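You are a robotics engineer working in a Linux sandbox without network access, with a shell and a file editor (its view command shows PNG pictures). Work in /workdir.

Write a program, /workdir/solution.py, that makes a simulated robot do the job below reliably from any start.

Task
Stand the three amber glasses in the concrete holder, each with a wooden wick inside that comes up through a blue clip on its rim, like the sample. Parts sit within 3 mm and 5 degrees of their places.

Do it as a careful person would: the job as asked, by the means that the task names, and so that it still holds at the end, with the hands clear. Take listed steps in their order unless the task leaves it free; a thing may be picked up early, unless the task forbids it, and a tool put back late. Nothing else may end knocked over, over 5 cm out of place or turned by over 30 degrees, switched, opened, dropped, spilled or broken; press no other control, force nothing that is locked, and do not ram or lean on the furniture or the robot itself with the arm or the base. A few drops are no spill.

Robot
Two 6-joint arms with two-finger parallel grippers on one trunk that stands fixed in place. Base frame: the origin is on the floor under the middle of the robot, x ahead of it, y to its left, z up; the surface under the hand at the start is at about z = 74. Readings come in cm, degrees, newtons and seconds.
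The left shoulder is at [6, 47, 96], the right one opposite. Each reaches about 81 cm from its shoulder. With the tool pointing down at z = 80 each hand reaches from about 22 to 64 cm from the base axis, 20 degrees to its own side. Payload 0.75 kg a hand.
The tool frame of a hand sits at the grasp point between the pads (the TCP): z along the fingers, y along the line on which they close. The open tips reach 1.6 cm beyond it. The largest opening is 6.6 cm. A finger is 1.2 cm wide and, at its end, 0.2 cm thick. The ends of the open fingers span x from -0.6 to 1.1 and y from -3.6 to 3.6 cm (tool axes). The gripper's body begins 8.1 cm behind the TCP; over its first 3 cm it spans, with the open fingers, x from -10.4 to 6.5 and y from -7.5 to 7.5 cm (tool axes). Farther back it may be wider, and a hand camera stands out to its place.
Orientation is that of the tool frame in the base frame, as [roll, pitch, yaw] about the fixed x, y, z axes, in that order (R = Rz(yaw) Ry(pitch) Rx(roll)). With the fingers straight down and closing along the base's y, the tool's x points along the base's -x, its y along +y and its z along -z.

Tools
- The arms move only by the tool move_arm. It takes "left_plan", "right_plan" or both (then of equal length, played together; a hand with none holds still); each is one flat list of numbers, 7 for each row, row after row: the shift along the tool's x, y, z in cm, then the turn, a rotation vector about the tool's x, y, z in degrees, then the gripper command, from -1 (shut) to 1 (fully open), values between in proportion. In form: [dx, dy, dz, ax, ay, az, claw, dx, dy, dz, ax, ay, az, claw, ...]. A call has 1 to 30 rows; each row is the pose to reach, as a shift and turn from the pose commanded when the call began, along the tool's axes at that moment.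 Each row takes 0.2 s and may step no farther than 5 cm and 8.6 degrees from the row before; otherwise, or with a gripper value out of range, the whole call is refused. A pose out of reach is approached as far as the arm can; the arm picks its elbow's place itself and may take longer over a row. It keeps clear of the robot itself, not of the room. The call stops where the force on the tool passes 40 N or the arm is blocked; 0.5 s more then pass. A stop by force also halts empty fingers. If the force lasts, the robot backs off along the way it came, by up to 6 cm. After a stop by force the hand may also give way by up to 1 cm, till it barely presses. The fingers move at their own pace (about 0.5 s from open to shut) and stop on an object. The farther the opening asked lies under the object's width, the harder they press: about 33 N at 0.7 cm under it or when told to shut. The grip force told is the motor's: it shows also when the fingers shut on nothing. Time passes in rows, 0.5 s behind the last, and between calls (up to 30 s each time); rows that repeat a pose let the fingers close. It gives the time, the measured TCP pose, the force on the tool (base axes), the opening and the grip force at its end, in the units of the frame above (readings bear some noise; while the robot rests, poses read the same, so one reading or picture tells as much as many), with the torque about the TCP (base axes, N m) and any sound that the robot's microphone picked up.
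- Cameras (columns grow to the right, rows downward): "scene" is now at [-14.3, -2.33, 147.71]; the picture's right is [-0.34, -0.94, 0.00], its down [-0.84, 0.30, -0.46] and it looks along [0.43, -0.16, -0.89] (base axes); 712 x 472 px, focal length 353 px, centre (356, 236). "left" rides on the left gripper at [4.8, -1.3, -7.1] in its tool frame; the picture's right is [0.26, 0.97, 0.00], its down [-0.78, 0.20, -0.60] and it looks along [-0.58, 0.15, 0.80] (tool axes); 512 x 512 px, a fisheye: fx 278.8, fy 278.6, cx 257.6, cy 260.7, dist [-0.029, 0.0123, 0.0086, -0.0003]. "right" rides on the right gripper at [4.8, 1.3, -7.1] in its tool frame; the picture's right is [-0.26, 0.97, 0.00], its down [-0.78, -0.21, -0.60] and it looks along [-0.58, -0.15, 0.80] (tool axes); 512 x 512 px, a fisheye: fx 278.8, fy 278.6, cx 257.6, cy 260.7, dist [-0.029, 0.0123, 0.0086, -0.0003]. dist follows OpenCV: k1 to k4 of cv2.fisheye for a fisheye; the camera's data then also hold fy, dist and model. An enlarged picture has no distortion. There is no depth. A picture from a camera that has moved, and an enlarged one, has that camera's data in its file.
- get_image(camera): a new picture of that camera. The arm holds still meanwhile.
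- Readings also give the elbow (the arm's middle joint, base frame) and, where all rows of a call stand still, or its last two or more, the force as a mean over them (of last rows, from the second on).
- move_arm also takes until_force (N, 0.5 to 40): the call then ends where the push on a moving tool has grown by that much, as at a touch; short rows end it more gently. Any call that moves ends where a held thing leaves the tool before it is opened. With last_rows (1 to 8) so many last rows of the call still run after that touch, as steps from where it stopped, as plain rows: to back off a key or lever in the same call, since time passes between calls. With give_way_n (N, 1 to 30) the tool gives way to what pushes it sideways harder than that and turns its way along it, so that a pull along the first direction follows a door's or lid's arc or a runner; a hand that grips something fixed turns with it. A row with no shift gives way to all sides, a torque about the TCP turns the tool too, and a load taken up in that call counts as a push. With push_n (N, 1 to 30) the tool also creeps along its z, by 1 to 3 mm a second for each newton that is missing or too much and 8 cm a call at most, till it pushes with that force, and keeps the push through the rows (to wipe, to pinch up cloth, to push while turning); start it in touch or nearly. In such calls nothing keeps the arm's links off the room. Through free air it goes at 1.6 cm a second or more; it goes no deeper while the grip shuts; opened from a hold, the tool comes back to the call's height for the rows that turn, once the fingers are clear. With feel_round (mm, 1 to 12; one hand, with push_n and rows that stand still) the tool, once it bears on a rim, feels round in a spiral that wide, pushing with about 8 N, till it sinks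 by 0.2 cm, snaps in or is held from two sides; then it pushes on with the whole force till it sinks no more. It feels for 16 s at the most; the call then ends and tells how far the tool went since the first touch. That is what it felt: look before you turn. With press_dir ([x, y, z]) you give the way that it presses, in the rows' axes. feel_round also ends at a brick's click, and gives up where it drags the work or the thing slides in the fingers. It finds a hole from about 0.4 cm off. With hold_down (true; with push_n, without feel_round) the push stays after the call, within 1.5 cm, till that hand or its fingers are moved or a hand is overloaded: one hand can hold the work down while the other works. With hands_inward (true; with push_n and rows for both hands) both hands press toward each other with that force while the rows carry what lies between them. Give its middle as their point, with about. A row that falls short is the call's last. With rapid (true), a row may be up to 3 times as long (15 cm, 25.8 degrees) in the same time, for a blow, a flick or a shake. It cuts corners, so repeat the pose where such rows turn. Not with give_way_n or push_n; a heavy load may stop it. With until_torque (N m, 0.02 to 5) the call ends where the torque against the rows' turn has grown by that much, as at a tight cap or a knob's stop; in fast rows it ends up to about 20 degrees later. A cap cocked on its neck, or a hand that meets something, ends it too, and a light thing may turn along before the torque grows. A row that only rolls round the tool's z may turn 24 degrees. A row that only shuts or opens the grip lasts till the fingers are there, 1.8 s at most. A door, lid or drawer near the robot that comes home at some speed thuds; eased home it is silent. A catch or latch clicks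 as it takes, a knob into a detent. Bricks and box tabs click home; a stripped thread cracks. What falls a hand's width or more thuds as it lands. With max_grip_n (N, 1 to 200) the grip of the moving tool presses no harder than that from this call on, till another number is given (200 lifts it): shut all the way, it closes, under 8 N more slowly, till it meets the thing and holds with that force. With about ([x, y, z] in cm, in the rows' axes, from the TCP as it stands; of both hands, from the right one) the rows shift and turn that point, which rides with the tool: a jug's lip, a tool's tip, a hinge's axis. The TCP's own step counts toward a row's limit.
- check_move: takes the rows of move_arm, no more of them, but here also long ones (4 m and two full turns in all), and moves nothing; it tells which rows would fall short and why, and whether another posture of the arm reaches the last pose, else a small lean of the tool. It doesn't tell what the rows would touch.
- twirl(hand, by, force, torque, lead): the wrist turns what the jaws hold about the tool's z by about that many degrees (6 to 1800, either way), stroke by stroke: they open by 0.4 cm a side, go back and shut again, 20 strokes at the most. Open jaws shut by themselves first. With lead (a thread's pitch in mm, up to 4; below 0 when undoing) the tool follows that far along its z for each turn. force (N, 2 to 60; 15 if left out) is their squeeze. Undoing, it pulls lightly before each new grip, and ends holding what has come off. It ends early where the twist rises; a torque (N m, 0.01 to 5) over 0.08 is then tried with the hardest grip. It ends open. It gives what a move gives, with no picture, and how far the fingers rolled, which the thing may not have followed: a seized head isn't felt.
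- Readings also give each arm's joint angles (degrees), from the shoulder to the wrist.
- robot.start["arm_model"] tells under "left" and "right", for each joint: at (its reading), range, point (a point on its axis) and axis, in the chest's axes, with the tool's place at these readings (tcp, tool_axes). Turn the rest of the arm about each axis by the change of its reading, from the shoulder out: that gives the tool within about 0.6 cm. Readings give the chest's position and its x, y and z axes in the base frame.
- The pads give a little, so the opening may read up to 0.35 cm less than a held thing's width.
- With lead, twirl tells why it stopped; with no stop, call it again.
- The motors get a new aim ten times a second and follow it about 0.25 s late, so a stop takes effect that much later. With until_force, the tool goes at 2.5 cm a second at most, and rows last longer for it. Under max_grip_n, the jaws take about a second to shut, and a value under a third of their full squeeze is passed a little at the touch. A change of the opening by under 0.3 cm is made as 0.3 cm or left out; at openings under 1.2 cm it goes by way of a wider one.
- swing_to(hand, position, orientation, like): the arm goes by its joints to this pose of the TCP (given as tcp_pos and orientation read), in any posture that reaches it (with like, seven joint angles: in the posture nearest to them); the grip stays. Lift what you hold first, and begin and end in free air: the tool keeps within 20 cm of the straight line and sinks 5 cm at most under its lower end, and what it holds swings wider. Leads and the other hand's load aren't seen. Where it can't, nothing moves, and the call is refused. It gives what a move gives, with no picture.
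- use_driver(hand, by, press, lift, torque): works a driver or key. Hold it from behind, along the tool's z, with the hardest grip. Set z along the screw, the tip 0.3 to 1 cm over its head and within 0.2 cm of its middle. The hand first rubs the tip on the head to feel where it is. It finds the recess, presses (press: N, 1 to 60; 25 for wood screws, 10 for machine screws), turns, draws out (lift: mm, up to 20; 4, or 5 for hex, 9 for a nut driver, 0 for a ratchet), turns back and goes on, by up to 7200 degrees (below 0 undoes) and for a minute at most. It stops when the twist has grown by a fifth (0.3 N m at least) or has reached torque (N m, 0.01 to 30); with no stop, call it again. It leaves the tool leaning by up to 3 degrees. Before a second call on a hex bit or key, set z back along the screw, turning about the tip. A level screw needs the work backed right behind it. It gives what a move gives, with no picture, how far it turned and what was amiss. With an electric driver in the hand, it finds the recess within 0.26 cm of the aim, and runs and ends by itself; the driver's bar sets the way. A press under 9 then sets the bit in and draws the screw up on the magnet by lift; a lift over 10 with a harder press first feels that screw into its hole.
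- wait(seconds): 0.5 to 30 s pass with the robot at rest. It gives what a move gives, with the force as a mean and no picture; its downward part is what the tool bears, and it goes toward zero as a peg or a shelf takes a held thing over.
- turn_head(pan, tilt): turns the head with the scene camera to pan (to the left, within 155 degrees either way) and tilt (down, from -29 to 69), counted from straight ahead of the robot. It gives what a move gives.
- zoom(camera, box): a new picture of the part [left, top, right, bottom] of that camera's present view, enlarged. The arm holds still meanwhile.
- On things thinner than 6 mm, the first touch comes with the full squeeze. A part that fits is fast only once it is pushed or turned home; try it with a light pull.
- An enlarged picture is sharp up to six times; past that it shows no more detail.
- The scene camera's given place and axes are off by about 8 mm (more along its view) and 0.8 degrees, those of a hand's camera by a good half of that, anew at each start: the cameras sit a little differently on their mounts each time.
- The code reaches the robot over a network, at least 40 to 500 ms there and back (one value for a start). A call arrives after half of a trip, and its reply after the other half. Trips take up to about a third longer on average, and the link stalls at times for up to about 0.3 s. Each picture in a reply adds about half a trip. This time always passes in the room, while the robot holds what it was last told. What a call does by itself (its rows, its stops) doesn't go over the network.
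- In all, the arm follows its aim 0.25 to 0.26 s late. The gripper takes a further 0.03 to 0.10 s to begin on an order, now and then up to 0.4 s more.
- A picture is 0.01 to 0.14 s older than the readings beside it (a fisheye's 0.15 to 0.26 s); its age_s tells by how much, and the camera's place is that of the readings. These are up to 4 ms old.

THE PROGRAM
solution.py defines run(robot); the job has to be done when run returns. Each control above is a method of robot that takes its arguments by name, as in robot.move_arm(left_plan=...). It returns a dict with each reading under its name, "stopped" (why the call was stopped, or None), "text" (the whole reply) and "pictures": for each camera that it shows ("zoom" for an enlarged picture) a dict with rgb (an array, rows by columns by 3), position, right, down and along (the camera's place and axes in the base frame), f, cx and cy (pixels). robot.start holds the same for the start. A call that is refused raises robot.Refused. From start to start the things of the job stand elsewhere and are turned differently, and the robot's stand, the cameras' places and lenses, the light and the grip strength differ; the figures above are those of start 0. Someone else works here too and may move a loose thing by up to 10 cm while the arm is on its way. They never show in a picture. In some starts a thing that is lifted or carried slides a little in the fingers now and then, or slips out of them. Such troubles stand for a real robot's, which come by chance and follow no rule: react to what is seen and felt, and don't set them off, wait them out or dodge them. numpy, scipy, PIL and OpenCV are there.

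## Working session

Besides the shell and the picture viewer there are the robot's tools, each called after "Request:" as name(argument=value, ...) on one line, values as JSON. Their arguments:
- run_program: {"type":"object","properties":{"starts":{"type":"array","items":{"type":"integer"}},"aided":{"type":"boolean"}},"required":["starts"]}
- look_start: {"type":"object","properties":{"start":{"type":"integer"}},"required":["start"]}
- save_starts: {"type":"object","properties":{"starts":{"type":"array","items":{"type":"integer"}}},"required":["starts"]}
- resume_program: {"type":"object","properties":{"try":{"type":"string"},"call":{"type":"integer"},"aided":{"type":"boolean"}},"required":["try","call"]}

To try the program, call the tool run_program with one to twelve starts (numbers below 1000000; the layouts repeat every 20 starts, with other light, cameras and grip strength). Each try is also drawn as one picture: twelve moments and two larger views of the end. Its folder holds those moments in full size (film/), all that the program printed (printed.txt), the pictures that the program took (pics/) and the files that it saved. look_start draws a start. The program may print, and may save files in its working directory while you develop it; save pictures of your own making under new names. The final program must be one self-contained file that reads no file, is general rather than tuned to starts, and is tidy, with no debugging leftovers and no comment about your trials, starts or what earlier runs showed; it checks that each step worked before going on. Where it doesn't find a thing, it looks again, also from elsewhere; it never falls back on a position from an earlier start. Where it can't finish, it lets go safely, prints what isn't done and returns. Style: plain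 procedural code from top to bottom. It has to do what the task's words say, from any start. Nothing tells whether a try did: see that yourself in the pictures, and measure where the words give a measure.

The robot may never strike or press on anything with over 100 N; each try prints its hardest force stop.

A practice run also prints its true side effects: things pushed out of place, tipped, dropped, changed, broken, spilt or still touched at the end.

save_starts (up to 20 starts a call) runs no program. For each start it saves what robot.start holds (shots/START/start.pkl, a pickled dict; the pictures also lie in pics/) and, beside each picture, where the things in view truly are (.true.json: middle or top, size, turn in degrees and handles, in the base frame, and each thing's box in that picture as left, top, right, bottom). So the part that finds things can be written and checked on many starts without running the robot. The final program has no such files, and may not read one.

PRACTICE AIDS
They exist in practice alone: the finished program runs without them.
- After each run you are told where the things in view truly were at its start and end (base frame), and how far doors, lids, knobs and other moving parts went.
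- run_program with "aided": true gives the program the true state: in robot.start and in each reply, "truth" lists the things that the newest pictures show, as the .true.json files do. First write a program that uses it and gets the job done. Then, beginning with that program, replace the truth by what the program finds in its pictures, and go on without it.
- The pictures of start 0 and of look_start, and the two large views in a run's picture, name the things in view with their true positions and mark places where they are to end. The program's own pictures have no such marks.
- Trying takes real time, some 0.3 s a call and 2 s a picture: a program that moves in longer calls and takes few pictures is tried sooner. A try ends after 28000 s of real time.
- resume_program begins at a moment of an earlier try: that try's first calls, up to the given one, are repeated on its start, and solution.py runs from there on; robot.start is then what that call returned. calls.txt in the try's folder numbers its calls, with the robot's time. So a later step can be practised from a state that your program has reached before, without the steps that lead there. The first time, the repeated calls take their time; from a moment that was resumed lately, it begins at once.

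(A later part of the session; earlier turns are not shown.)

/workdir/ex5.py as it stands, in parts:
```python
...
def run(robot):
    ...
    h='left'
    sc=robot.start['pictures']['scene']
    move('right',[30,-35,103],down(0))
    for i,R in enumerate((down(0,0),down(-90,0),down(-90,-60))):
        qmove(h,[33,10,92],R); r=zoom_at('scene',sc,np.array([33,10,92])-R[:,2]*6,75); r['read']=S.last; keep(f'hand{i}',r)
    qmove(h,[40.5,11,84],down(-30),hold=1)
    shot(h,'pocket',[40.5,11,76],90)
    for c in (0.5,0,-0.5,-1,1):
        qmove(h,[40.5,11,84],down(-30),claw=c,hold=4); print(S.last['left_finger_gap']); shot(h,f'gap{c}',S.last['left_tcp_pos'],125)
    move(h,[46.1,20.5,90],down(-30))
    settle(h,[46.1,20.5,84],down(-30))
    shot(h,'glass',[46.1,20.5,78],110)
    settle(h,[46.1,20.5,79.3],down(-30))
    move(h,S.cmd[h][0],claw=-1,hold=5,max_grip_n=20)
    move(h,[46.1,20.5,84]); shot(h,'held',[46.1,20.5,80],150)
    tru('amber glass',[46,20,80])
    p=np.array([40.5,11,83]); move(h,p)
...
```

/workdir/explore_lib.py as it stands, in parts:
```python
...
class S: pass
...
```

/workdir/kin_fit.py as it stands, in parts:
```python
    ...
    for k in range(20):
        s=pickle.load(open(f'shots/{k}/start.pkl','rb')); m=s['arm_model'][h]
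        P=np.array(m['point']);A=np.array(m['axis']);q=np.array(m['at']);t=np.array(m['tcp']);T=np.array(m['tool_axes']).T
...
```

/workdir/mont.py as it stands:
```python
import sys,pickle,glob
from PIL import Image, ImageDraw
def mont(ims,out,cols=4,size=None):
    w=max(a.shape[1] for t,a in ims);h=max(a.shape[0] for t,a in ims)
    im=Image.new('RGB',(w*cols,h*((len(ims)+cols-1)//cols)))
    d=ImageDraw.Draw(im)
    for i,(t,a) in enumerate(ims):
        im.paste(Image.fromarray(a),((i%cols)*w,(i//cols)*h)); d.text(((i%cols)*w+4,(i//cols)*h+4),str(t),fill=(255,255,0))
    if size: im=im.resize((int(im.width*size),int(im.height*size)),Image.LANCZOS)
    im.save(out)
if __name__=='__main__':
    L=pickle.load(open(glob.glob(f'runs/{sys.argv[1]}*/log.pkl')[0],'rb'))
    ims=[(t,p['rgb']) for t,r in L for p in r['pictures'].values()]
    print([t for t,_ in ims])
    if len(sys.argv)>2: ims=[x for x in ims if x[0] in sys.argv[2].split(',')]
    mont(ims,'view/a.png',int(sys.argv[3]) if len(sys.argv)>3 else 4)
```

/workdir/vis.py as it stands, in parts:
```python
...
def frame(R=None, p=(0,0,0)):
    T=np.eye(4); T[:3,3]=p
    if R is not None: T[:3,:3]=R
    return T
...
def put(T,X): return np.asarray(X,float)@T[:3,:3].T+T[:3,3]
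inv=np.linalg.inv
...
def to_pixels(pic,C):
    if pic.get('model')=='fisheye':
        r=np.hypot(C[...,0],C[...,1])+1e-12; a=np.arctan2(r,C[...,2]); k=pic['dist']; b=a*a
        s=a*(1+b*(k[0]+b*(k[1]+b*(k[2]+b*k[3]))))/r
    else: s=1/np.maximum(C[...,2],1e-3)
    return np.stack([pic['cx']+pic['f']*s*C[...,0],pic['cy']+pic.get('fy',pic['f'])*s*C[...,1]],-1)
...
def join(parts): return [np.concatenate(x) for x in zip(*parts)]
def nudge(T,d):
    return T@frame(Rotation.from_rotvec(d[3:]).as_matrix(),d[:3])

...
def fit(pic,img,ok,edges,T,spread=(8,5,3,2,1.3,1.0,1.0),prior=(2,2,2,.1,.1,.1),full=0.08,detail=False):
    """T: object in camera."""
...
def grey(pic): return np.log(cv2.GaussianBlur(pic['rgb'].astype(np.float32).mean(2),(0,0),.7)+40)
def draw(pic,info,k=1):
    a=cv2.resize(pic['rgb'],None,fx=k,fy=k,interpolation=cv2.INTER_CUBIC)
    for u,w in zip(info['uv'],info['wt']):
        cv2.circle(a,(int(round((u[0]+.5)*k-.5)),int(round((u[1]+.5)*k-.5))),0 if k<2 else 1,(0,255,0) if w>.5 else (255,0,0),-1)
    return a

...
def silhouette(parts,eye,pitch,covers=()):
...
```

View /workdir/view/a.png

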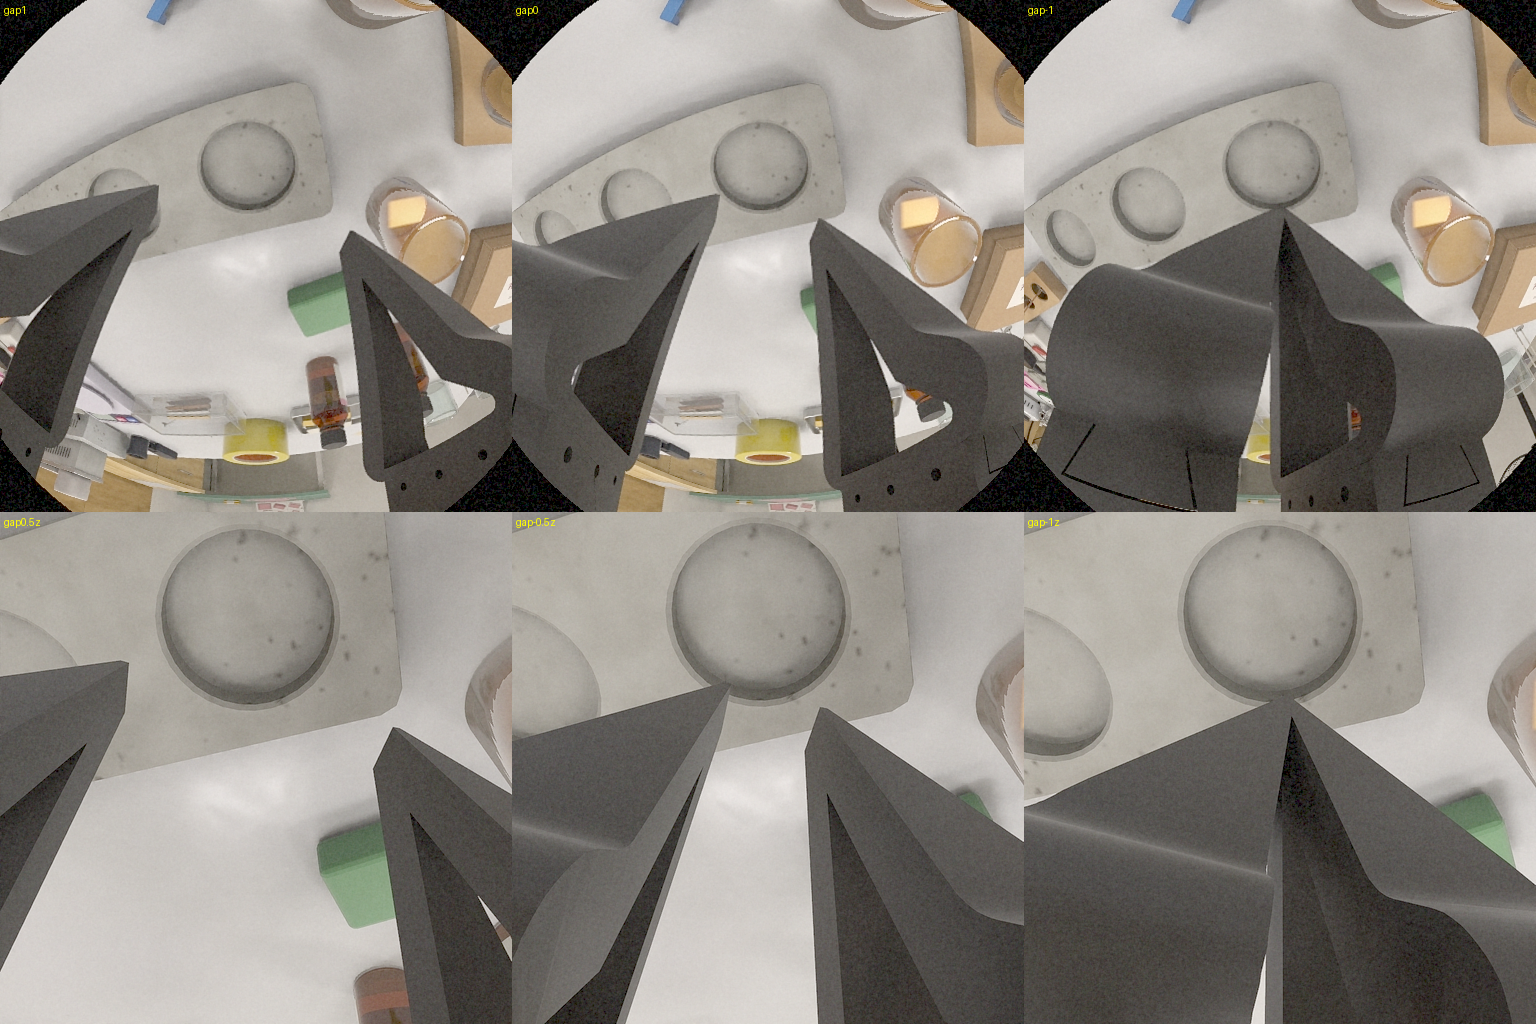

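```bash
cd /workdir && cat > fingerfit.py <<'EOF'
import pickle
from vis import *
from mont import mont
from scipy.spatial import cKDTree
np.set_printoptions(precision=3,suppress=True,linewidth=170)
def mount(h):
    s=1 if h=='left' else -1
    return frame(Rotation.from_euler('ZXZ',[-90-14.85*s,36.7,180],degrees=True).as_matrix(),[4.8,-1.28*s,-7.1])
d0=np.array([.45,-.35,.2,1.6, 2.0,-1.6,1.5,0.,0.])
ZB=-3.5
def parts(d,gap):
    xa,xb,t,zt,xc,xd,T,y0,y1=d
    V=np.array([(xa,y0,zt),(xb,y0,zt),(xa,t,zt),(xb,t,zt),(xc,y1,ZB),(xd,y1,ZB),(xc,T,ZB),(xd,T,ZB)])+[0,gap/2,0]
    return [V,V*[1,-1,1]]
def edges(d,gap,e,p=.06):
    P=parts(d,gap)
    X,D,O=join([silhouette([P[i]],e,p,[P[1-i]] if gap<1 else []) for i in(0,1)]); k=X[:,2]>-2.6
    return X[k],D[k],O[k]
groups=[]
for k in range(20):
    s=pickle.load(open(f'shots/{k}/start.pkl','rb'))
    for h in('left','right'): groups.append([h,[(s['pictures'][h],6.6)],inv(mount(h))])
L=dict(pickle.load(open('runs/007_start0/log.pkl','rb')))
groups[0][1]+=[(L[t+z]['pictures']['zoom' if z else 'left'],L[t]['read']['left_finger_gap']) for t in('gap1','gap0.5','gap0','gap-0.5') for z in('','z')]
d=d0.copy()
G={}
for it in range(9):
    A=[];B=[];ims=[];offs=[]
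    for gi,g in enumerate(groups):
        h,pics,T=g; JJ=[];JD=[];RR=[]
        for pi,(pic,gap) in enumerate(pics):
            if (gi,pi) not in G: G[gi,pi]=grey(pic)
            img=G[gi,pi]
            sp=[10,8,6,4,3,2,1.5,1.5,1.5][it]*pic['f']/279
            ok=np.ones_like(img); ok[:3]=ok[-3:]=0; ok[:,:3]=ok[:,-3:]=0
            _,info=fit(pic,img,ok,lambda e:edges(d,gap,e),T,spread=(sp,),prior=(1e-4,)*6,full=.35,detail=True)
            eye=inv(T)[:3,3]; uv0=info['uv']
            def dist(dd):
                u=to_pixels(pic,put(T,edges(dd,gap,eye,.01)[0])); return ((u[cKDTree(u).query(uv0)[1]]-uv0)*info['n']).sum(1)
            sw=np.sqrt(info['wt'])/3
            JD.append(np.stack([(dist(d+e*.01)-dist(d-e*.01))/.02 for e in np.eye(len(d))],1)*sw[:,None]);JJ.append(info['J']*sw[:,None]);RR.append(info['res']*sw)
            if gi in(1,14,15,32) or (gi==0 and pi in(0,4,5,8)): ims.append((gi,draw(pic,info)))
        E=mount(h)@T; e0=np.r_[E[:3,3],Rotation.from_matrix(E[:3,:3]).as_rotvec()]; offs.append(e0)
        # prior on camera-centred offset
        cp=mount(h)[:3,3]; S=np.eye(6); S[:3,3:]=-np.array([[0,-cp[2],cp[1]],[cp[2],0,-cp[0]],[-cp[1],cp[0],0]])
        W=np.diag(1/np.array([.25]*3+[.006]*3))@S
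        J=np.concatenate(JJ+[W]);Jd=np.concatenate(JD+[np.zeros((6,len(d)))]);R=np.concatenate(RR+[-W@e0])
        offs[-1]=S@e0
        g.append((J,Jd,R)); P=lambda M:M-J@np.linalg.lstsq(J,M,rcond=None)[0]
        A.append(P(Jd));B.append(P(R))
    A=np.concatenate(A+[np.eye(len(d))/.5]);B=np.concatenate(B+[(d0-d)/.5]); dd=np.linalg.lstsq(A,B,rcond=None)[0]; d+=dd
    for g in groups:
        J,Jd,R=g.pop(); g[2]=nudge(g[2],np.linalg.lstsq(J,R-Jd@dd,rcond=None)[0])
    print(d,B.std().round(3))
offs=np.array(offs);offs[:,3:]*=57.3
print(offs.mean(0),offs.std(0)); print(offs[[0,1,14,15,32,33]])
mont(ims,'view/a.png',4,.75)
EOF
time python3 fingerfit.py
```

```text
[ 0.626 -0.241  0.409  1.62   1.958 -2.001  1.707  0.035  0.427] 1.136
[ 0.75  -0.179  0.298  1.642  1.934 -2.071  1.984  0.022  0.56 ] 0.656
[ 0.806 -0.16   0.216  1.665  1.93  -2.09   2.144  0.016  0.574] 0.438
[ 0.827 -0.154  0.19   1.667  1.919 -2.021  2.253  0.012  0.535] 0.301
[ 0.824 -0.156  0.179  1.65   1.892 -1.996  2.312  0.005  0.514] 0.235
[ 0.842 -0.135  0.164  1.619  1.888 -1.959  2.34  -0.005  0.497] 0.192
[ 0.847 -0.128  0.16   1.592  1.879 -1.935  2.35  -0.012  0.483] 0.172
[ 0.849 -0.125  0.16   1.585  1.878 -1.931  2.354 -0.013  0.482] 0.168
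[ 0.854 -0.12   0.159  1.575  1.88  -1.923  2.351 -0.013  0.481] 0.166
[ 0.009 -0.051  0.003  0.002  0.003  0.054] [0.326 0.284 0.404 0.173 0.141 0.283]
[[ 0.206 -0.276 -0.602 -0.031  0.134 -0.121]
 [ 0.069  0.471  0.612 -0.066 -0.015 -0.405]
 [ 0.211 -0.353 -0.428  0.034 -0.09   0.189]
 [-0.109  0.167 -0.2    0.327  0.308 -0.548]
 [ 0.239 -0.387 -0.248  0.08  -0.029  0.089]
 [ 0.1   -0.207 -0.471  0.138 -0.069  0.142]]
real	0m16.081s
user	0m17.803s
sys	0m0.204s
```

View /workdir/view/a.png

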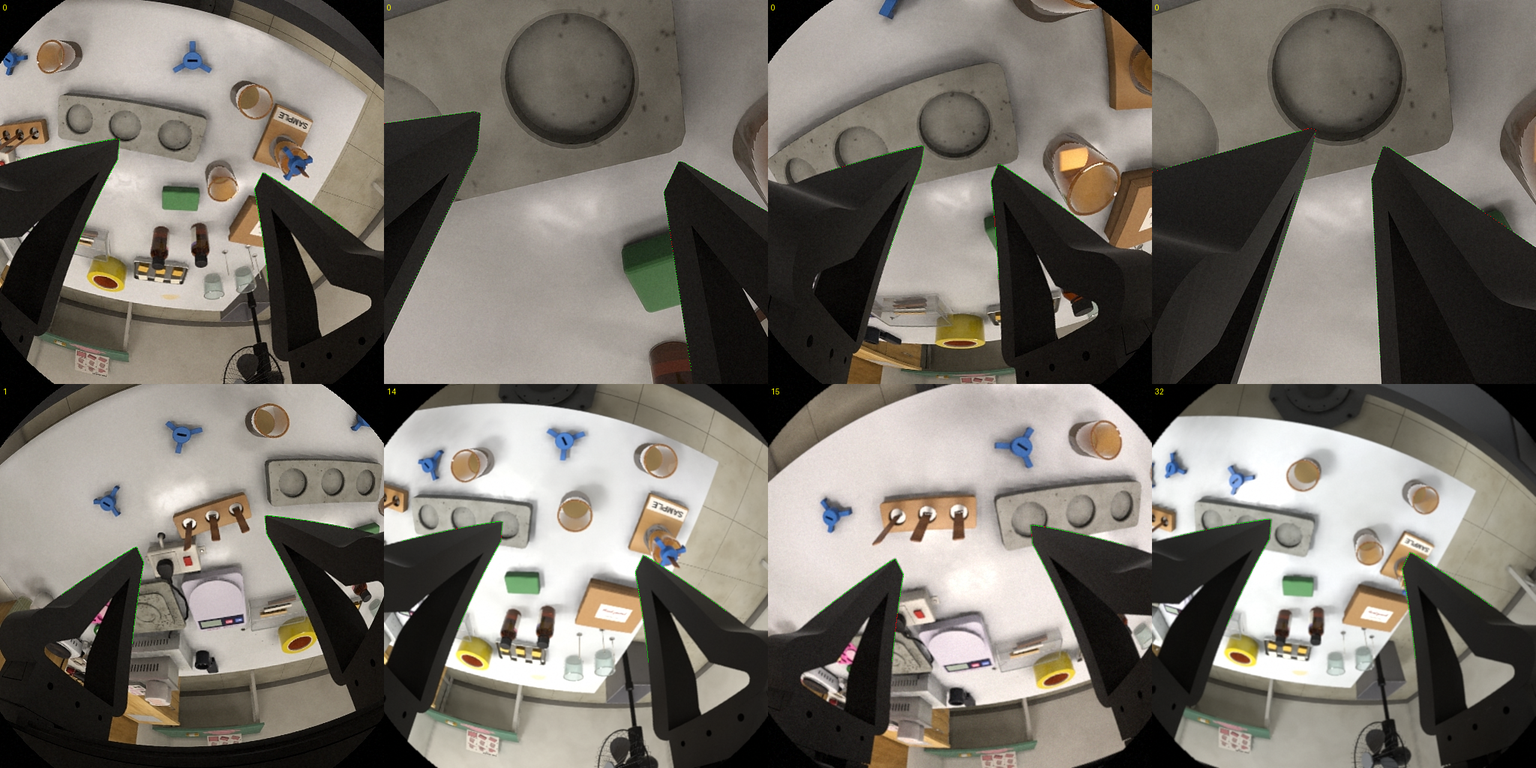

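```bash
cd /workdir && ls -la && cat explore_lib.py && cat vis.py
```

```text
total 680
drwxr-xr-x  7 agent agent   4096 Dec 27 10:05 .
drwxr-xr-x 22 root  root    4096 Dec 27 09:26 ..
-rw-r--r--  1 agent agent   2653 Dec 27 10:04 clipfit.py
-rw-r--r--  1 agent agent   1536 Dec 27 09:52 errfit.py
-rw-r--r--  1 agent agent   1786 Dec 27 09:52 errmodel.py
-rw-r--r--  1 agent agent 593871 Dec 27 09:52 errs.pkl
-rw-r--r--  1 agent agent   1495 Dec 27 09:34 ex1.py
-rw-r--r--  1 agent agent    706 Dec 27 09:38 ex2.py
-rw-r--r--  1 agent agent   1224 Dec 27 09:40 ex3.py
-rw-r--r--  1 agent agent   1250 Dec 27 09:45 ex4.py
-rw-r--r--  1 agent agent   2324 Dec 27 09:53 ex5.py
-rw-r--r--  1 agent agent   1540 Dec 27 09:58 ex6.py
-rw-r--r--  1 agent agent   3921 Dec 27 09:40 explore_lib.py
-rw-r--r--  1 agent agent   3035 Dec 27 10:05 fingerfit.py
-rw-r--r--  1 agent agent   1316 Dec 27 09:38 kin_fit.py
-rw-r--r--  1 agent agent    853 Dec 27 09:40 mont.py
-rw-r--r--  1 agent agent    680 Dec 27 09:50 ov.py
drwxr-xr-x  2 agent agent   4096 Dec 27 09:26 pics
drwxr-xr-x 13 agent agent   4096 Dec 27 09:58 runs
drwxr-xr-x 22 agent agent   4096 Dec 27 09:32 shots
-rw-r--r--  1 agent agent   5461 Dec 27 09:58 solution.py
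drwxr-xr-x  3 agent agent   4096 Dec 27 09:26 start0
drwxr-xr-x  2 agent agent   4096 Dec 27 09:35 view
-rw-r--r--  1 agent agent   5680 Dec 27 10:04 vis.py
import numpy as np, pickle, time
from scipy.spatial.transform import Rotation as Rot
import cv2
def rpy(o): return Rot.from_euler('xyz', o, degrees=True).as_matrix()
def down(yaw, tilt=0.0):
    return Rot.from_euler('z', yaw, degrees=True).as_matrix() @ np.diag([-1.,1,-1]) @ Rot.from_euler('y', tilt, degrees=True).as_matrix()
class S: pass
def init(robot):
    S.r=robot; S.last=robot.start; S.log=[]
    S.cmd={h:(np.array(robot.start[h+'_tcp_pos'],float), rpy(robot.start[h+'_orientation'])) for h in ('left','right')}
    S.claw={'left':1.0,'right':1.0}
def rows(h,p,R,claw,step=3.0,ang=7.0,hold=0):
    p0,R0=S.cmd[h]
    d=R0.T@(np.array(p,float)-p0); w=Rot.from_matrix(R0.T@R).as_rotvec(degrees=True)
    n=int(max(1,np.ceil(np.linalg.norm(d)/step),np.ceil(np.linalg.norm(w)/ang)))
    out=[]
    for i in list(range(1,n+1))+[n]*hold:
        out+=list(d*i/n)+list(w*i/n)+[claw]
    return [float(v) for v in out]
def move(h,p,R=None,claw=None,step=3.0,ang=7.0,hold=0,**kw):
    if R is None: R=S.cmd[h][1]
    if claw is None: claw=S.claw[h]
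    r=S.r.move_arm(**{h+'_plan':rows(h,p,R,claw,step,ang,hold)},**kw)
    S.cmd[h]=(np.array(p,float),R); S.claw[h]=claw; S.last=r
    Rm=rpy(r[h+'_orientation'])
    print(h,'t',r['time'],'cmd',np.round(p,2),'err',np.round(np.array(r[h+'_tcp_pos'])-p,2),'rot',np.round(Rot.from_matrix(Rm@R.T).as_rotvec(degrees=True),1),'F',r[h+'_ft_force'],'gap',r[h+'_finger_gap'],r[h+'_grip_force'],r['stopped'],list(r['pictures']))
    return r
def project(pic,P):
    P=np.atleast_2d(np.array(P,float))-pic['position']
    c=np.stack([P@pic['right'],P@pic['down'],P@pic['along']],1)
    if pic.get('model')=='fisheye':
        rr=np.hypot(c[:,0],c[:,1])+1e-12; th=np.arctan2(rr,c[:,2]); k=pic['dist']
        td=th*(1+k[0]*th**2+k[1]*th**4+k[2]*th**6+k[3]*th**8)
        return np.stack([pic['cx']+pic['f']*td*c[:,0]/rr,pic['cy']+pic['fy']*td*c[:,1]/rr],1)
    return np.stack([pic['cx']+pic['f']*c[:,0]/c[:,2],pic['cy']+pic['f']*c[:,1]/c[:,2]],1)
def keep(tag,r):
    S.log.append((tag,r))
def dump(): pickle.dump(S.log,open('log.pkl','wb'))
def zoom_at(cam,pic,P,half):
    u,v=project(pic,P)[0]
    H,W=pic['rgb'].shape[:2]
    u=min(max(u,half),W-half); v=min(max(v,half),H-half)
    return S.r.zoom(camera=cam,box=[int(u-half),int(v-half),int(u+half),int(v+half)])
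def Rz(a): a=np.radians(a); return np.array([[np.cos(a),-np.sin(a),0],[np.sin(a),np.cos(a),0],[0,0,1]])
def Ry(a): a=np.radians(a); return np.array([[np.cos(a),0,np.sin(a)],[0,1,0],[-np.sin(a),0,np.cos(a)]])
def fk(h,q):
    s=-1 if h=='left' else 1
    R=Rz(s*q[0])@Ry(q[1]); p=np.array([6,-47*s,96.])+R@[5.955,0,30]
    R=R@Ry(q[2]); p=p+R@[0,0,30]
    R=R@Rz(s*q[3])@Ry(q[4])@Rz(s*q[5])
    return p+R@[0,0,19.975],R
def joints(r,h):
    from scipy.optimize import least_squares
    q0=np.delete(np.array(r[h+'_joint angles'],float),2)
    p=np.array(r[h+'_tcp_pos']);R=rpy(r[h+'_orientation'])
    def f(q):
        a,B=fk(h,q)
        return np.r_[(a-p)/0.01,Rot.from_matrix(B@R.T).as_rotvec(degrees=True)/0.05,(q-q0)/0.05]
    return least_squares(f,q0).x
def ik(h,p,R,q0):
    from scipy.optimize import least_squares
    def f(q):
        a,B=fk(h,q)
        return np.r_[(a-p),Rot.from_matrix(B@R.T).as_rotvec()*20]
    return least_squares(f,q0).x
def qmove(h,p,R,claw=None,hold=0,**kw):
    if claw is None: claw=S.claw[h]
    r=S.r.move_arm(**{h+'_plan':rows(h,p,R,claw,kw.pop('step',3.0),7.0,hold)},**kw)
    S.cmd[h]=(np.array(p,float),R); S.claw[h]=claw; S.last=r
    return r
def settle(h,p,R,n=3,**kw):
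    p=np.array(p,float); c=p.copy()
    for i in range(n):
        r=move(h,c,R,**kw)
        e=p-np.array(r[h+'_tcp_pos'])
        if np.linalg.norm(e)<0.1: break
        c=c+e*0.9
    return r
def shot(h,tag,P=None,half=80):
    r=S.r.get_image(camera=h); r['read']=S.last; keep(tag,r)
    if P is not None:
        z=zoom_at(h,r['pictures'][h],P,half); z['read']=S.last; keep(tag+'z',z)
import numpy as np, cv2
from scipy.spatial.transform import Rotation

def frame(R=None, p=(0,0,0)):
    T=np.eye(4); T[:3,3]=p
    if R is not None: T[:3,:3]=R
    return T
def turn(axis,deg): return Rotation.from_euler(axis,deg,degrees=True).as_matrix()
def put(T,X): return np.asarray(X,float)@T[:3,:3].T+T[:3,3]
inv=np.linalg.inv
def camera_of(pic):
    R=np.stack([pic['right'],pic['down'],pic['along']],1)
    return frame(Rotation.from_matrix(R).as_matrix(),pic['position'])
def to_pixels(pic,C):
    if pic.get('model')=='fisheye':
        r=np.hypot(C[...,0],C[...,1])+1e-12; a=np.arctan2(r,C[...,2]); k=pic['dist']; b=a*a
        s=a*(1+b*(k[0]+b*(k[1]+b*(k[2]+b*k[3]))))/r
    else: s=1/np.maximum(C[...,2],1e-3)
    return np.stack([pic['cx']+pic['f']*s*C[...,0],pic['cy']+pic.get('fy',pic['f'])*s*C[...,1]],-1)
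def sample(img,uv):
    uv=np.asarray(uv,np.float32)
    return cv2.remap(img,uv[...,0],uv[...,1],cv2.INTER_LINEAR,borderMode=cv2.BORDER_REPLICATE)
def ring(r,z,n,c=(0,0)):
    a=np.arange(n)*2*np.pi/n
    X=np.stack([c[0]+r*np.cos(a),c[1]+r*np.sin(a),np.full(n,float(z))],1)
    return X,np.stack([-np.sin(a),np.cos(a),0*a],1),np.stack([np.cos(a),np.sin(a),0*a],1)
def line(a,b,out,n):
    a,b=np.array(a,float),np.array(b,float); t=(np.arange(n)+.5)[:,None]/n
    return a+(b-a)*t,np.tile((b-a)/np.linalg.norm(b-a),(n,1)),np.tile(np.array(out,float),(n,1))
def join(parts): return [np.concatenate(x) for x in zip(*parts)]
def nudge(T,d):
    return T@frame(Rotation.from_rotvec(d[3:]).as_matrix(),d[:3])

def holder_edges(eye,dims=(12.28,3.875,2.54,8.0)):
    a,b,r,s=dims
    parts=[ring(r,0,60,(x,0)) for x in(-s,0,s)]
    for g in(-1,1):
        for X,D,O in (line((-11.5,g*b,0),(11.5,g*b,0),(0,g,0),70),line((g*a,-3,0),(g*a,3,0),(g,0,0),24)):
            parts.append((X,D,O if (eye-X[0])@O[0]<0 else -O))
    return join(parts)

def fit(pic,img,ok,edges,T,spread=(8,5,3,2,1.3,1.0,1.0),prior=(2,2,2,.1,.1,.1),full=0.08,detail=False):
    """T: object in camera."""
    T0=T; W=np.diag(1/np.array(prior,float)**2)
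    for s in spread:
        X,D,O=edges(inv(T)[:3,3])
        uv=to_pixels(pic,put(T,X)); d=to_pixels(pic,put(T,X+.01*D))-uv; o=to_pixels(pic,put(T,X+.01*O))-uv
        n=np.stack([d[:,1],-d[:,0]],1); n/=np.linalg.norm(n,axis=1)[:,None]+1e-12
        n*=np.sign((n*o).sum(1))[:,None]
        t=np.arange(-int(2.5*s+2)*2,int(2.5*s+2)*2+1)*.5
        at=uv[:,None]+t[None,:,None]*n[:,None]
        g=sample(img,at+.75*n[:,None])-sample(img,at-.75*n[:,None])
        g*=sample(ok,at)>.99
        L=np.zeros_like(g); a,b,c=g[:,:-2],g[:,1:-1],g[:,2:]
        L[:,1:-1]=np.where((b>=a)&(b>c),np.clip(b/full,0,1)**2,0)
        tt=np.tile(t,(len(X),1)); tt[:,1:-1]+=.25*np.clip((a-c)/np.minimum(a-2*b+c,-1e-9),-1,1)
        J=np.stack([((to_pixels(pic,put(nudge(T,e*1e-4),X))-uv)*n).sum(1)/1e-4 for e in np.eye(6)],1)
        E=inv(T0)@T; e0=np.r_[E[:3,3],Rotation.from_matrix(E[:3,:3]).as_rotvec()]
        step=np.zeros(6)
        for _ in range(4):
            w=L*np.exp(-.5*((tt-(J@step)[:,None])/s)**2); m=w.sum(1)
            aim=(w*tt).sum(1)/(m+1e-9); wt=m/(m+.15)
            A=(J.T*wt)@J/(4*s*s)
            step=np.linalg.solve(A+W,(J.T*wt)@aim/(4*s*s)-W@e0)
        T=nudge(T,step)
    seen=sample(ok,uv[None])[0]>.99
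    res=aim-J@step
    if detail: return T,dict(uv=uv,n=n,aim=aim,wt=wt,res=res,seen=seen,X=X,O=O,J=J)
    return T,(wt>.5).sum()/max(seen.sum(),1)
def usable(pic):
    rgb=pic['rgb'].astype(np.float32); v=cv2.GaussianBlur(rgb.max(2),(0,0),1)
    dark=cv2.morphologyEx((v<62).astype(np.uint8),cv2.MORPH_OPEN,np.ones((11,11),np.uint8))
    bad=cv2.dilate(dark,np.ones((9,9),np.uint8)); bad[:2]=bad[-2:]=1; bad[:,:2]=bad[:,-2:]=1
    return (1-bad).astype(np.float32)
def grey(pic): return np.log(cv2.GaussianBlur(pic['rgb'].astype(np.float32).mean(2),(0,0),.7)+40)
def draw(pic,info,k=1):
    a=cv2.resize(pic['rgb'],None,fx=k,fy=k,interpolation=cv2.INTER_CUBIC)
    for u,w in zip(info['uv'],info['wt']):
        cv2.circle(a,(int(round((u[0]+.5)*k-.5)),int(round((u[1]+.5)*k-.5))),0 if k<2 else 1,(0,255,0) if w>.5 else (255,0,0),-1)
    return a

def prism(r,zs,n=32):
    return np.concatenate([ring(a,z,n)[0] for a,z in zip(np.broadcast_to(r,len(zs)),zs)])
def slab(half,profile):
    return np.array([(s*half,y,z) for s in(-1,1) for y,z in profile],float)
def silhouette(parts,eye,pitch,covers=()):
    w=np.concatenate(parts).mean(0)-eye; w/=np.linalg.norm(w)
    u=np.cross(w,np.eye(3)[np.argmin(abs(w))]); u/=np.linalg.norm(u); B=np.stack([u,np.cross(w,u)],1)
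    flat=lambda X:(X-eye)@B/((X-eye)@w)[:,None]
    hulls=[]
    for V in list(parts)+list(covers):
        V=V[cv2.convexHull(flat(V).astype(np.float32)*1000,returnPoints=False)[:,0]]
        a=flat(V); d=np.roll(a,-1,0)-a; n=np.stack([d[:,1],-d[:,0]],1); n/=np.linalg.norm(n,axis=1)[:,None]
        hulls.append((V,a,n*np.sign(((a-a.mean(0))*n).sum(1))[:,None],np.linalg.norm(d,axis=1)))
    out=[]
    for i,(V,a,n,size) in enumerate(hulls[:len(parts)]):
        run=np.r_[0,np.cumsum(size)]; s=np.arange(0,run[-1],pitch/np.linalg.norm(V.mean(0)-eye))
        k=np.searchsorted(run,s,'right')-1; D=(np.roll(V,-1,0)-V)[k]
        X=V[k]+D*((s-run[k])/size[k])[:,None]; x=flat(X+.03*n[k]@B.T)
        free=np.ones(len(X),bool)
        for j,(_,b,m,_) in enumerate(hulls):
            if j!=i: free&=((x@m.T-(b*m).sum(1))>0).any(1)
        out.append((X[free],(D/np.linalg.norm(D,axis=1)[:,None])[free],(n[k]@B.T)[free]))
    return join(out)
def logs(pic): return np.log(cv2.GaussianBlur(pic['rgb'].astype(np.float32),(0,0),.7)+20)
def blue(pic):
    a=cv2.GaussianBlur(pic['rgb'].astype(np.float32),(0,0),.7)
    return (a[...,2]-a[...,0])/100
```

```bash
cd /workdir && cat mont.py && cat errmodel.py && cat fingerfit.py && cat clipfit.py && ls runs view
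```

```text
import sys,pickle,glob
from PIL import Image, ImageDraw
def mont(ims,out,cols=4,size=None):
    w=max(a.shape[1] for t,a in ims);h=max(a.shape[0] for t,a in ims)
    im=Image.new('RGB',(w*cols,h*((len(ims)+cols-1)//cols)))
    d=ImageDraw.Draw(im)
    for i,(t,a) in enumerate(ims):
        im.paste(Image.fromarray(a),((i%cols)*w,(i//cols)*h)); d.text(((i%cols)*w+4,(i//cols)*h+4),str(t),fill=(255,255,0))
    if size: im=im.resize((int(im.width*size),int(im.height*size)),Image.LANCZOS)
    im.save(out)
if __name__=='__main__':
    L=pickle.load(open(glob.glob(f'runs/{sys.argv[1]}*/log.pkl')[0],'rb'))
    ims=[(t,p['rgb']) for t,r in L for p in r['pictures'].values()]
    print([t for t,_ in ims])
    if len(sys.argv)>2: ims=[x for x in ims if x[0] in sys.argv[2].split(',')]
    mont(ims,'view/a.png',int(sys.argv[3]) if len(sys.argv)>3 else 4)
import pickle
from vis import *
from explore_lib import fk,joints,rpy
from scipy.optimize import least_squares
np.set_printoptions(precision=2,suppress=True,linewidth=170)
E=pickle.load(open('errs.pkl','rb'))
HH={0:(40.5,3),7:(45.5,3),16:(45.5,3)}
def rv(R): return Rotation.from_matrix(R).as_rotvec(degrees=True)
def torque(h,q):
    # potential energy gradient with a rough mass model
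    def U(q):
        s=-1 if h=='left' else 1
        R=turn('z',s*q[0])@turn('y',q[1]); e=R@[5.955,0,30]; R2=R@turn('y',q[2]); w=e+R2@[0,0,30]
        p,R3=fk(h,q)
        return .8*e[2]/2+.9*(e[2]+w[2])/2+1.0*(w[2]+R3[2,2]*9)
    return np.array([-(U(q+d*.01)-U(q-d*.01))/np.radians(.02) for d in np.eye(6)])/10
for k in HH:
  for h in('left','right'):
    D=[(joints(r,h),C,Ct,frame(rpy(r[h+'_orientation']),r[h+'_tcp_pos']),np.array(r[h+'_ft_force'])) for (kk,t),(r,C,Ct,q,rms,hh) in E.items() if kk==k and hh==h and q>.85]
    M=inv(frame(*fk(h,D[0][0])[::-1]))@D[0][1]
    tq=[torque(h,d[0]) for d in D]
    H=np.r_[HH[k],76.2]
    for name,use in (('offs',0),('offs+sag',1),('offs+sag+scale',2)):
        def f(x):
            out=[]
            for (q,C,Ct,T,F),t in zip(D,tq):
                qq=q+x[:6]+(use>0)*x[12:18]*t
                p,R=fk(h,qq); Cp=nudge(frame(R,p)@M,np.r_[x[6:9],np.radians(x[9:12])])
                P=H+(Ct[:3,3]-H)*(1+(use>1)*x[18]*.01)
                out.append(np.r_[(Cp[:3,3]-P)/.05,rv(Cp[:3,:3]@Ct[:3,:3].T)/.2])
            return np.r_[np.concatenate(out),x[:6]/3,x[6:9]/.3,x[9:12]/.4,x[12:18]/2,x[18]/3]
        s=least_squares(f,np.zeros(19),loss='soft_l1',f_scale=2); r=f(s.x)[:6*len(D)].reshape(-1,6)
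        print(k,h,name,len(D),'rms',r.std(0)*np.r_[[.05]*3,[.2]*3],'offs',s.x[:6],'cam',s.x[6:12],'sag',s.x[[13,14,15,16]],'scale',s.x[18].round(2))
import pickle
from vis import *
from mont import mont
from scipy.spatial import cKDTree
np.set_printoptions(precision=3,suppress=True,linewidth=170)
def mount(h):
    s=1 if h=='left' else -1
    return frame(Rotation.from_euler('ZXZ',[-90-14.85*s,36.7,180],degrees=True).as_matrix(),[4.8,-1.28*s,-7.1])
d0=np.array([.45,-.35,.2,1.6, 2.0,-1.6,1.5,0.,0.])
ZB=-3.5
def parts(d,gap):
    xa,xb,t,zt,xc,xd,T,y0,y1=d
    V=np.array([(xa,y0,zt),(xb,y0,zt),(xa,t,zt),(xb,t,zt),(xc,y1,ZB),(xd,y1,ZB),(xc,T,ZB),(xd,T,ZB)])+[0,gap/2,0]
    return [V,V*[1,-1,1]]
def edges(d,gap,e,p=.06):
    P=parts(d,gap)
    X,D,O=join([silhouette([P[i]],e,p,[P[1-i]] if gap<1 else []) for i in(0,1)]); k=X[:,2]>-2.6
    return X[k],D[k],O[k]
groups=[]
for k in range(20):
    s=pickle.load(open(f'shots/{k}/start.pkl','rb'))
    for h in('left','right'): groups.append([h,[(s['pictures'][h],6.6)],inv(mount(h))])
L=dict(pickle.load(open('runs/007_start0/log.pkl','rb')))
groups[0][1]+=[(L[t+z]['pictures']['zoom' if z else 'left'],L[t]['read']['left_finger_gap']) for t in('gap1','gap0.5','gap0','gap-0.5') for z in('','z')]
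d=d0.copy()
G={}
for it in range(9):
    A=[];B=[];ims=[];offs=[]
    for gi,g in enumerate(groups):
        h,pics,T=g; JJ=[];JD=[];RR=[]
        for pi,(pic,gap) in enumerate(pics):
            if (gi,pi) not in G: G[gi,pi]=grey(pic)
            img=G[gi,pi]
            sp=[10,8,6,4,3,2,1.5,1.5,1.5][it]*pic['f']/279
            ok=np.ones_like(img); ok[:3]=ok[-3:]=0; ok[:,:3]=ok[:,-3:]=0
            _,info=fit(pic,img,ok,lambda e:edges(d,gap,e),T,spread=(sp,),prior=(1e-4,)*6,full=.35,detail=True)
            eye=inv(T)[:3,3]; uv0=info['uv']
            def dist(dd):
                u=to_pixels(pic,put(T,edges(dd,gap,eye,.01)[0])); return ((u[cKDTree(u).query(uv0)[1]]-uv0)*info['n']).sum(1)
            sw=np.sqrt(info['wt'])/3
            JD.append(np.stack([(dist(d+e*.01)-dist(d-e*.01))/.02 for e in np.eye(len(d))],1)*sw[:,None]);JJ.append(info['J']*sw[:,None]);RR.append(info['res']*sw)
            if gi in(1,14,15,32) or (gi==0 and pi in(0,4,5,8)): ims.append((gi,draw(pic,info)))
        E=mount(h)@T; e0=np.r_[E[:3,3],Rotation.from_matrix(E[:3,:3]).as_rotvec()]; offs.append(e0)
        # prior on camera-centred offset
        cp=mount(h)[:3,3]; S=np.eye(6); S[:3,3:]=-np.array([[0,-cp[2],cp[1]],[cp[2],0,-cp[0]],[-cp[1],cp[0],0]])
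        W=np.diag(1/np.array([.25]*3+[.006]*3))@S
        J=np.concatenate(JJ+[W]);Jd=np.concatenate(JD+[np.zeros((6,len(d)))]);R=np.concatenate(RR+[-W@e0])
        offs[-1]=S@e0
        g.append((J,Jd,R)); P=lambda M:M-J@np.linalg.lstsq(J,M,rcond=None)[0]
        A.append(P(Jd));B.append(P(R))
    A=np.concatenate(A+[np.eye(len(d))/.5]);B=np.concatenate(B+[(d0-d)/.5]); dd=np.linalg.lstsq(A,B,rcond=None)[0]; d+=dd
    for g in groups:
        J,Jd,R=g.pop(); g[2]=nudge(g[2],np.linalg.lstsq(J,R-Jd@dd,rcond=None)[0])
    print(d,B.std().round(3))
offs=np.array(offs);offs[:,3:]*=57.3
print(offs.mean(0),offs.std(0)); print(offs[[0,1,14,15,32,33]])
mont(ims,'view/a.png',4,.75)
import pickle
from vis import *
from explore_lib import rpy
from mont import mont
from scipy.optimize import least_squares
np.set_printoptions(precision=3,suppress=True,linewidth=170)
names='R ztop zarm0 zarm1 w Ro Ri zc Rc'.split()
d0=np.array([1.3,2.2,.7,1.0,.38,3.13,2.6,.35,2.95])
def parts(d):
    R,zt,z0,z1,w,Ro,Ri,zc,Rc=d
    P=[prism([R,R,R-.08],[z0,zt-.08,zt])]
    for a in(0,120,240):
        P+=[slab(w,[(1,z0),(1,z1),(Ro,z0),(Ro,z1)])@turn('z',a).T,slab(w,[(Ri,z1),(Ro,z1),(Ro,0),(Rc,0),(Ri,zc)])@turn('z',a).T]
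    return P
L=dict(pickle.load(open('runs/005_start0/log.pkl','rb')))
W=frame(turn('z',104),np.array([27.8,10.7,74])-turn('z',104)@[0,.62,0])
hold=inv(frame(rpy(L['shut']['read']['left_orientation']),L['shut']['read']['left_tcp_pos']))@W
items=[]
L3=dict(pickle.load(open('runs/003_start0/log.pkl','rb')))
for t,r in [(t,L[t]) for t in('abovez','atz','underz','under2z','sidez','side2z','side3z')]+[('l2z',L3['l2z'])]:
    pic=r['pictures']['zoom']
    Tw=W if t in('abovez','atz','l2z') else frame(rpy(r['read']['left_orientation']),r['read']['left_tcp_pos'])@hold
    T=inv(camera_of(pic))@Tw
    b=blue(pic); m=(b>.25).astype(np.uint8); n,lab,st,ce=cv2.connectedComponentsWithStats(m); c=ce[1+np.argmax(st[1:,4])]
    X=silhouette(parts(d0),inv(T)[:3,3],.1)[0]; u=to_pixels(pic,put(T,X)).mean(0)
    T[:2,3]+=(c-u)/pic['f']*T[2,3]
    T,info=fit(pic,-b,np.ones_like(b),lambda e:silhouette(parts(d0),e,.06),T,spread=(20,20,14,10,8,5,3,2,2),prior=(3,3,3,.3,.3,.3),full=.1,detail=True)
    items.append([t,pic,b,T,usable(pic)])
d=d0.copy()
for it in range(8):
    A=[];B=[];ims=[]
    for item in items:
        t,pic,b,T,ok=item
        ok=np.maximum(ok,0)
        T,info=fit(pic,-b,np.where(cv2.dilate((b>.2).astype(np.uint8),np.ones((9,9)))>0,1,0).astype(np.float32),lambda e:silhouette(parts(d),e,.06),T,spread=(3,2,1.5) if it<4 else (1.5,1.2),prior=(3,3,3,.3,.3,.3),full=.1,detail=True); item[3]=T
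        eye=inv(T)[:3,3]; uv0=to_pixels(pic,put(T,info['X']))
        def dist(dd):
            X,D,O=silhouette(parts(dd),eye,.01); u=to_pixels(pic,put(T,X)); from scipy.spatial import cKDTree
            k=cKDTree(u).query(uv0)[1]; return ((u[k]-uv0)*info['n']).sum(1)
        Jd=np.stack([(dist(d+e*.01)-dist(d-e*.01))/.02 for e in np.eye(len(d))],1)
        sw=np.sqrt(info['wt']); J=info['J']*sw[:,None]; P=lambda M:M-J@np.linalg.lstsq(J,M,rcond=None)[0]
        A.append(P(Jd*sw[:,None]));B.append(P(info['res']*sw)); ims.append((t,draw(pic,info)))
    A=np.concatenate(A);B=np.concatenate(B); fr=[0,2,3,4,5,6,7,8]
    d[fr]+=np.linalg.lstsq(A[:,fr],B,rcond=None)[0]
    print(d,B.std())
mont(ims,'view/a.png',4,.75)
runs:
002_start4
003_start0
004_start0
005_start0
006_start0
006_start16
006_start7
007_start0
008_start0
008_start16
008_start7

view:
a.png
b.png
scenes0.png
scenes1.png
scenes2.png
scenes3.png
```

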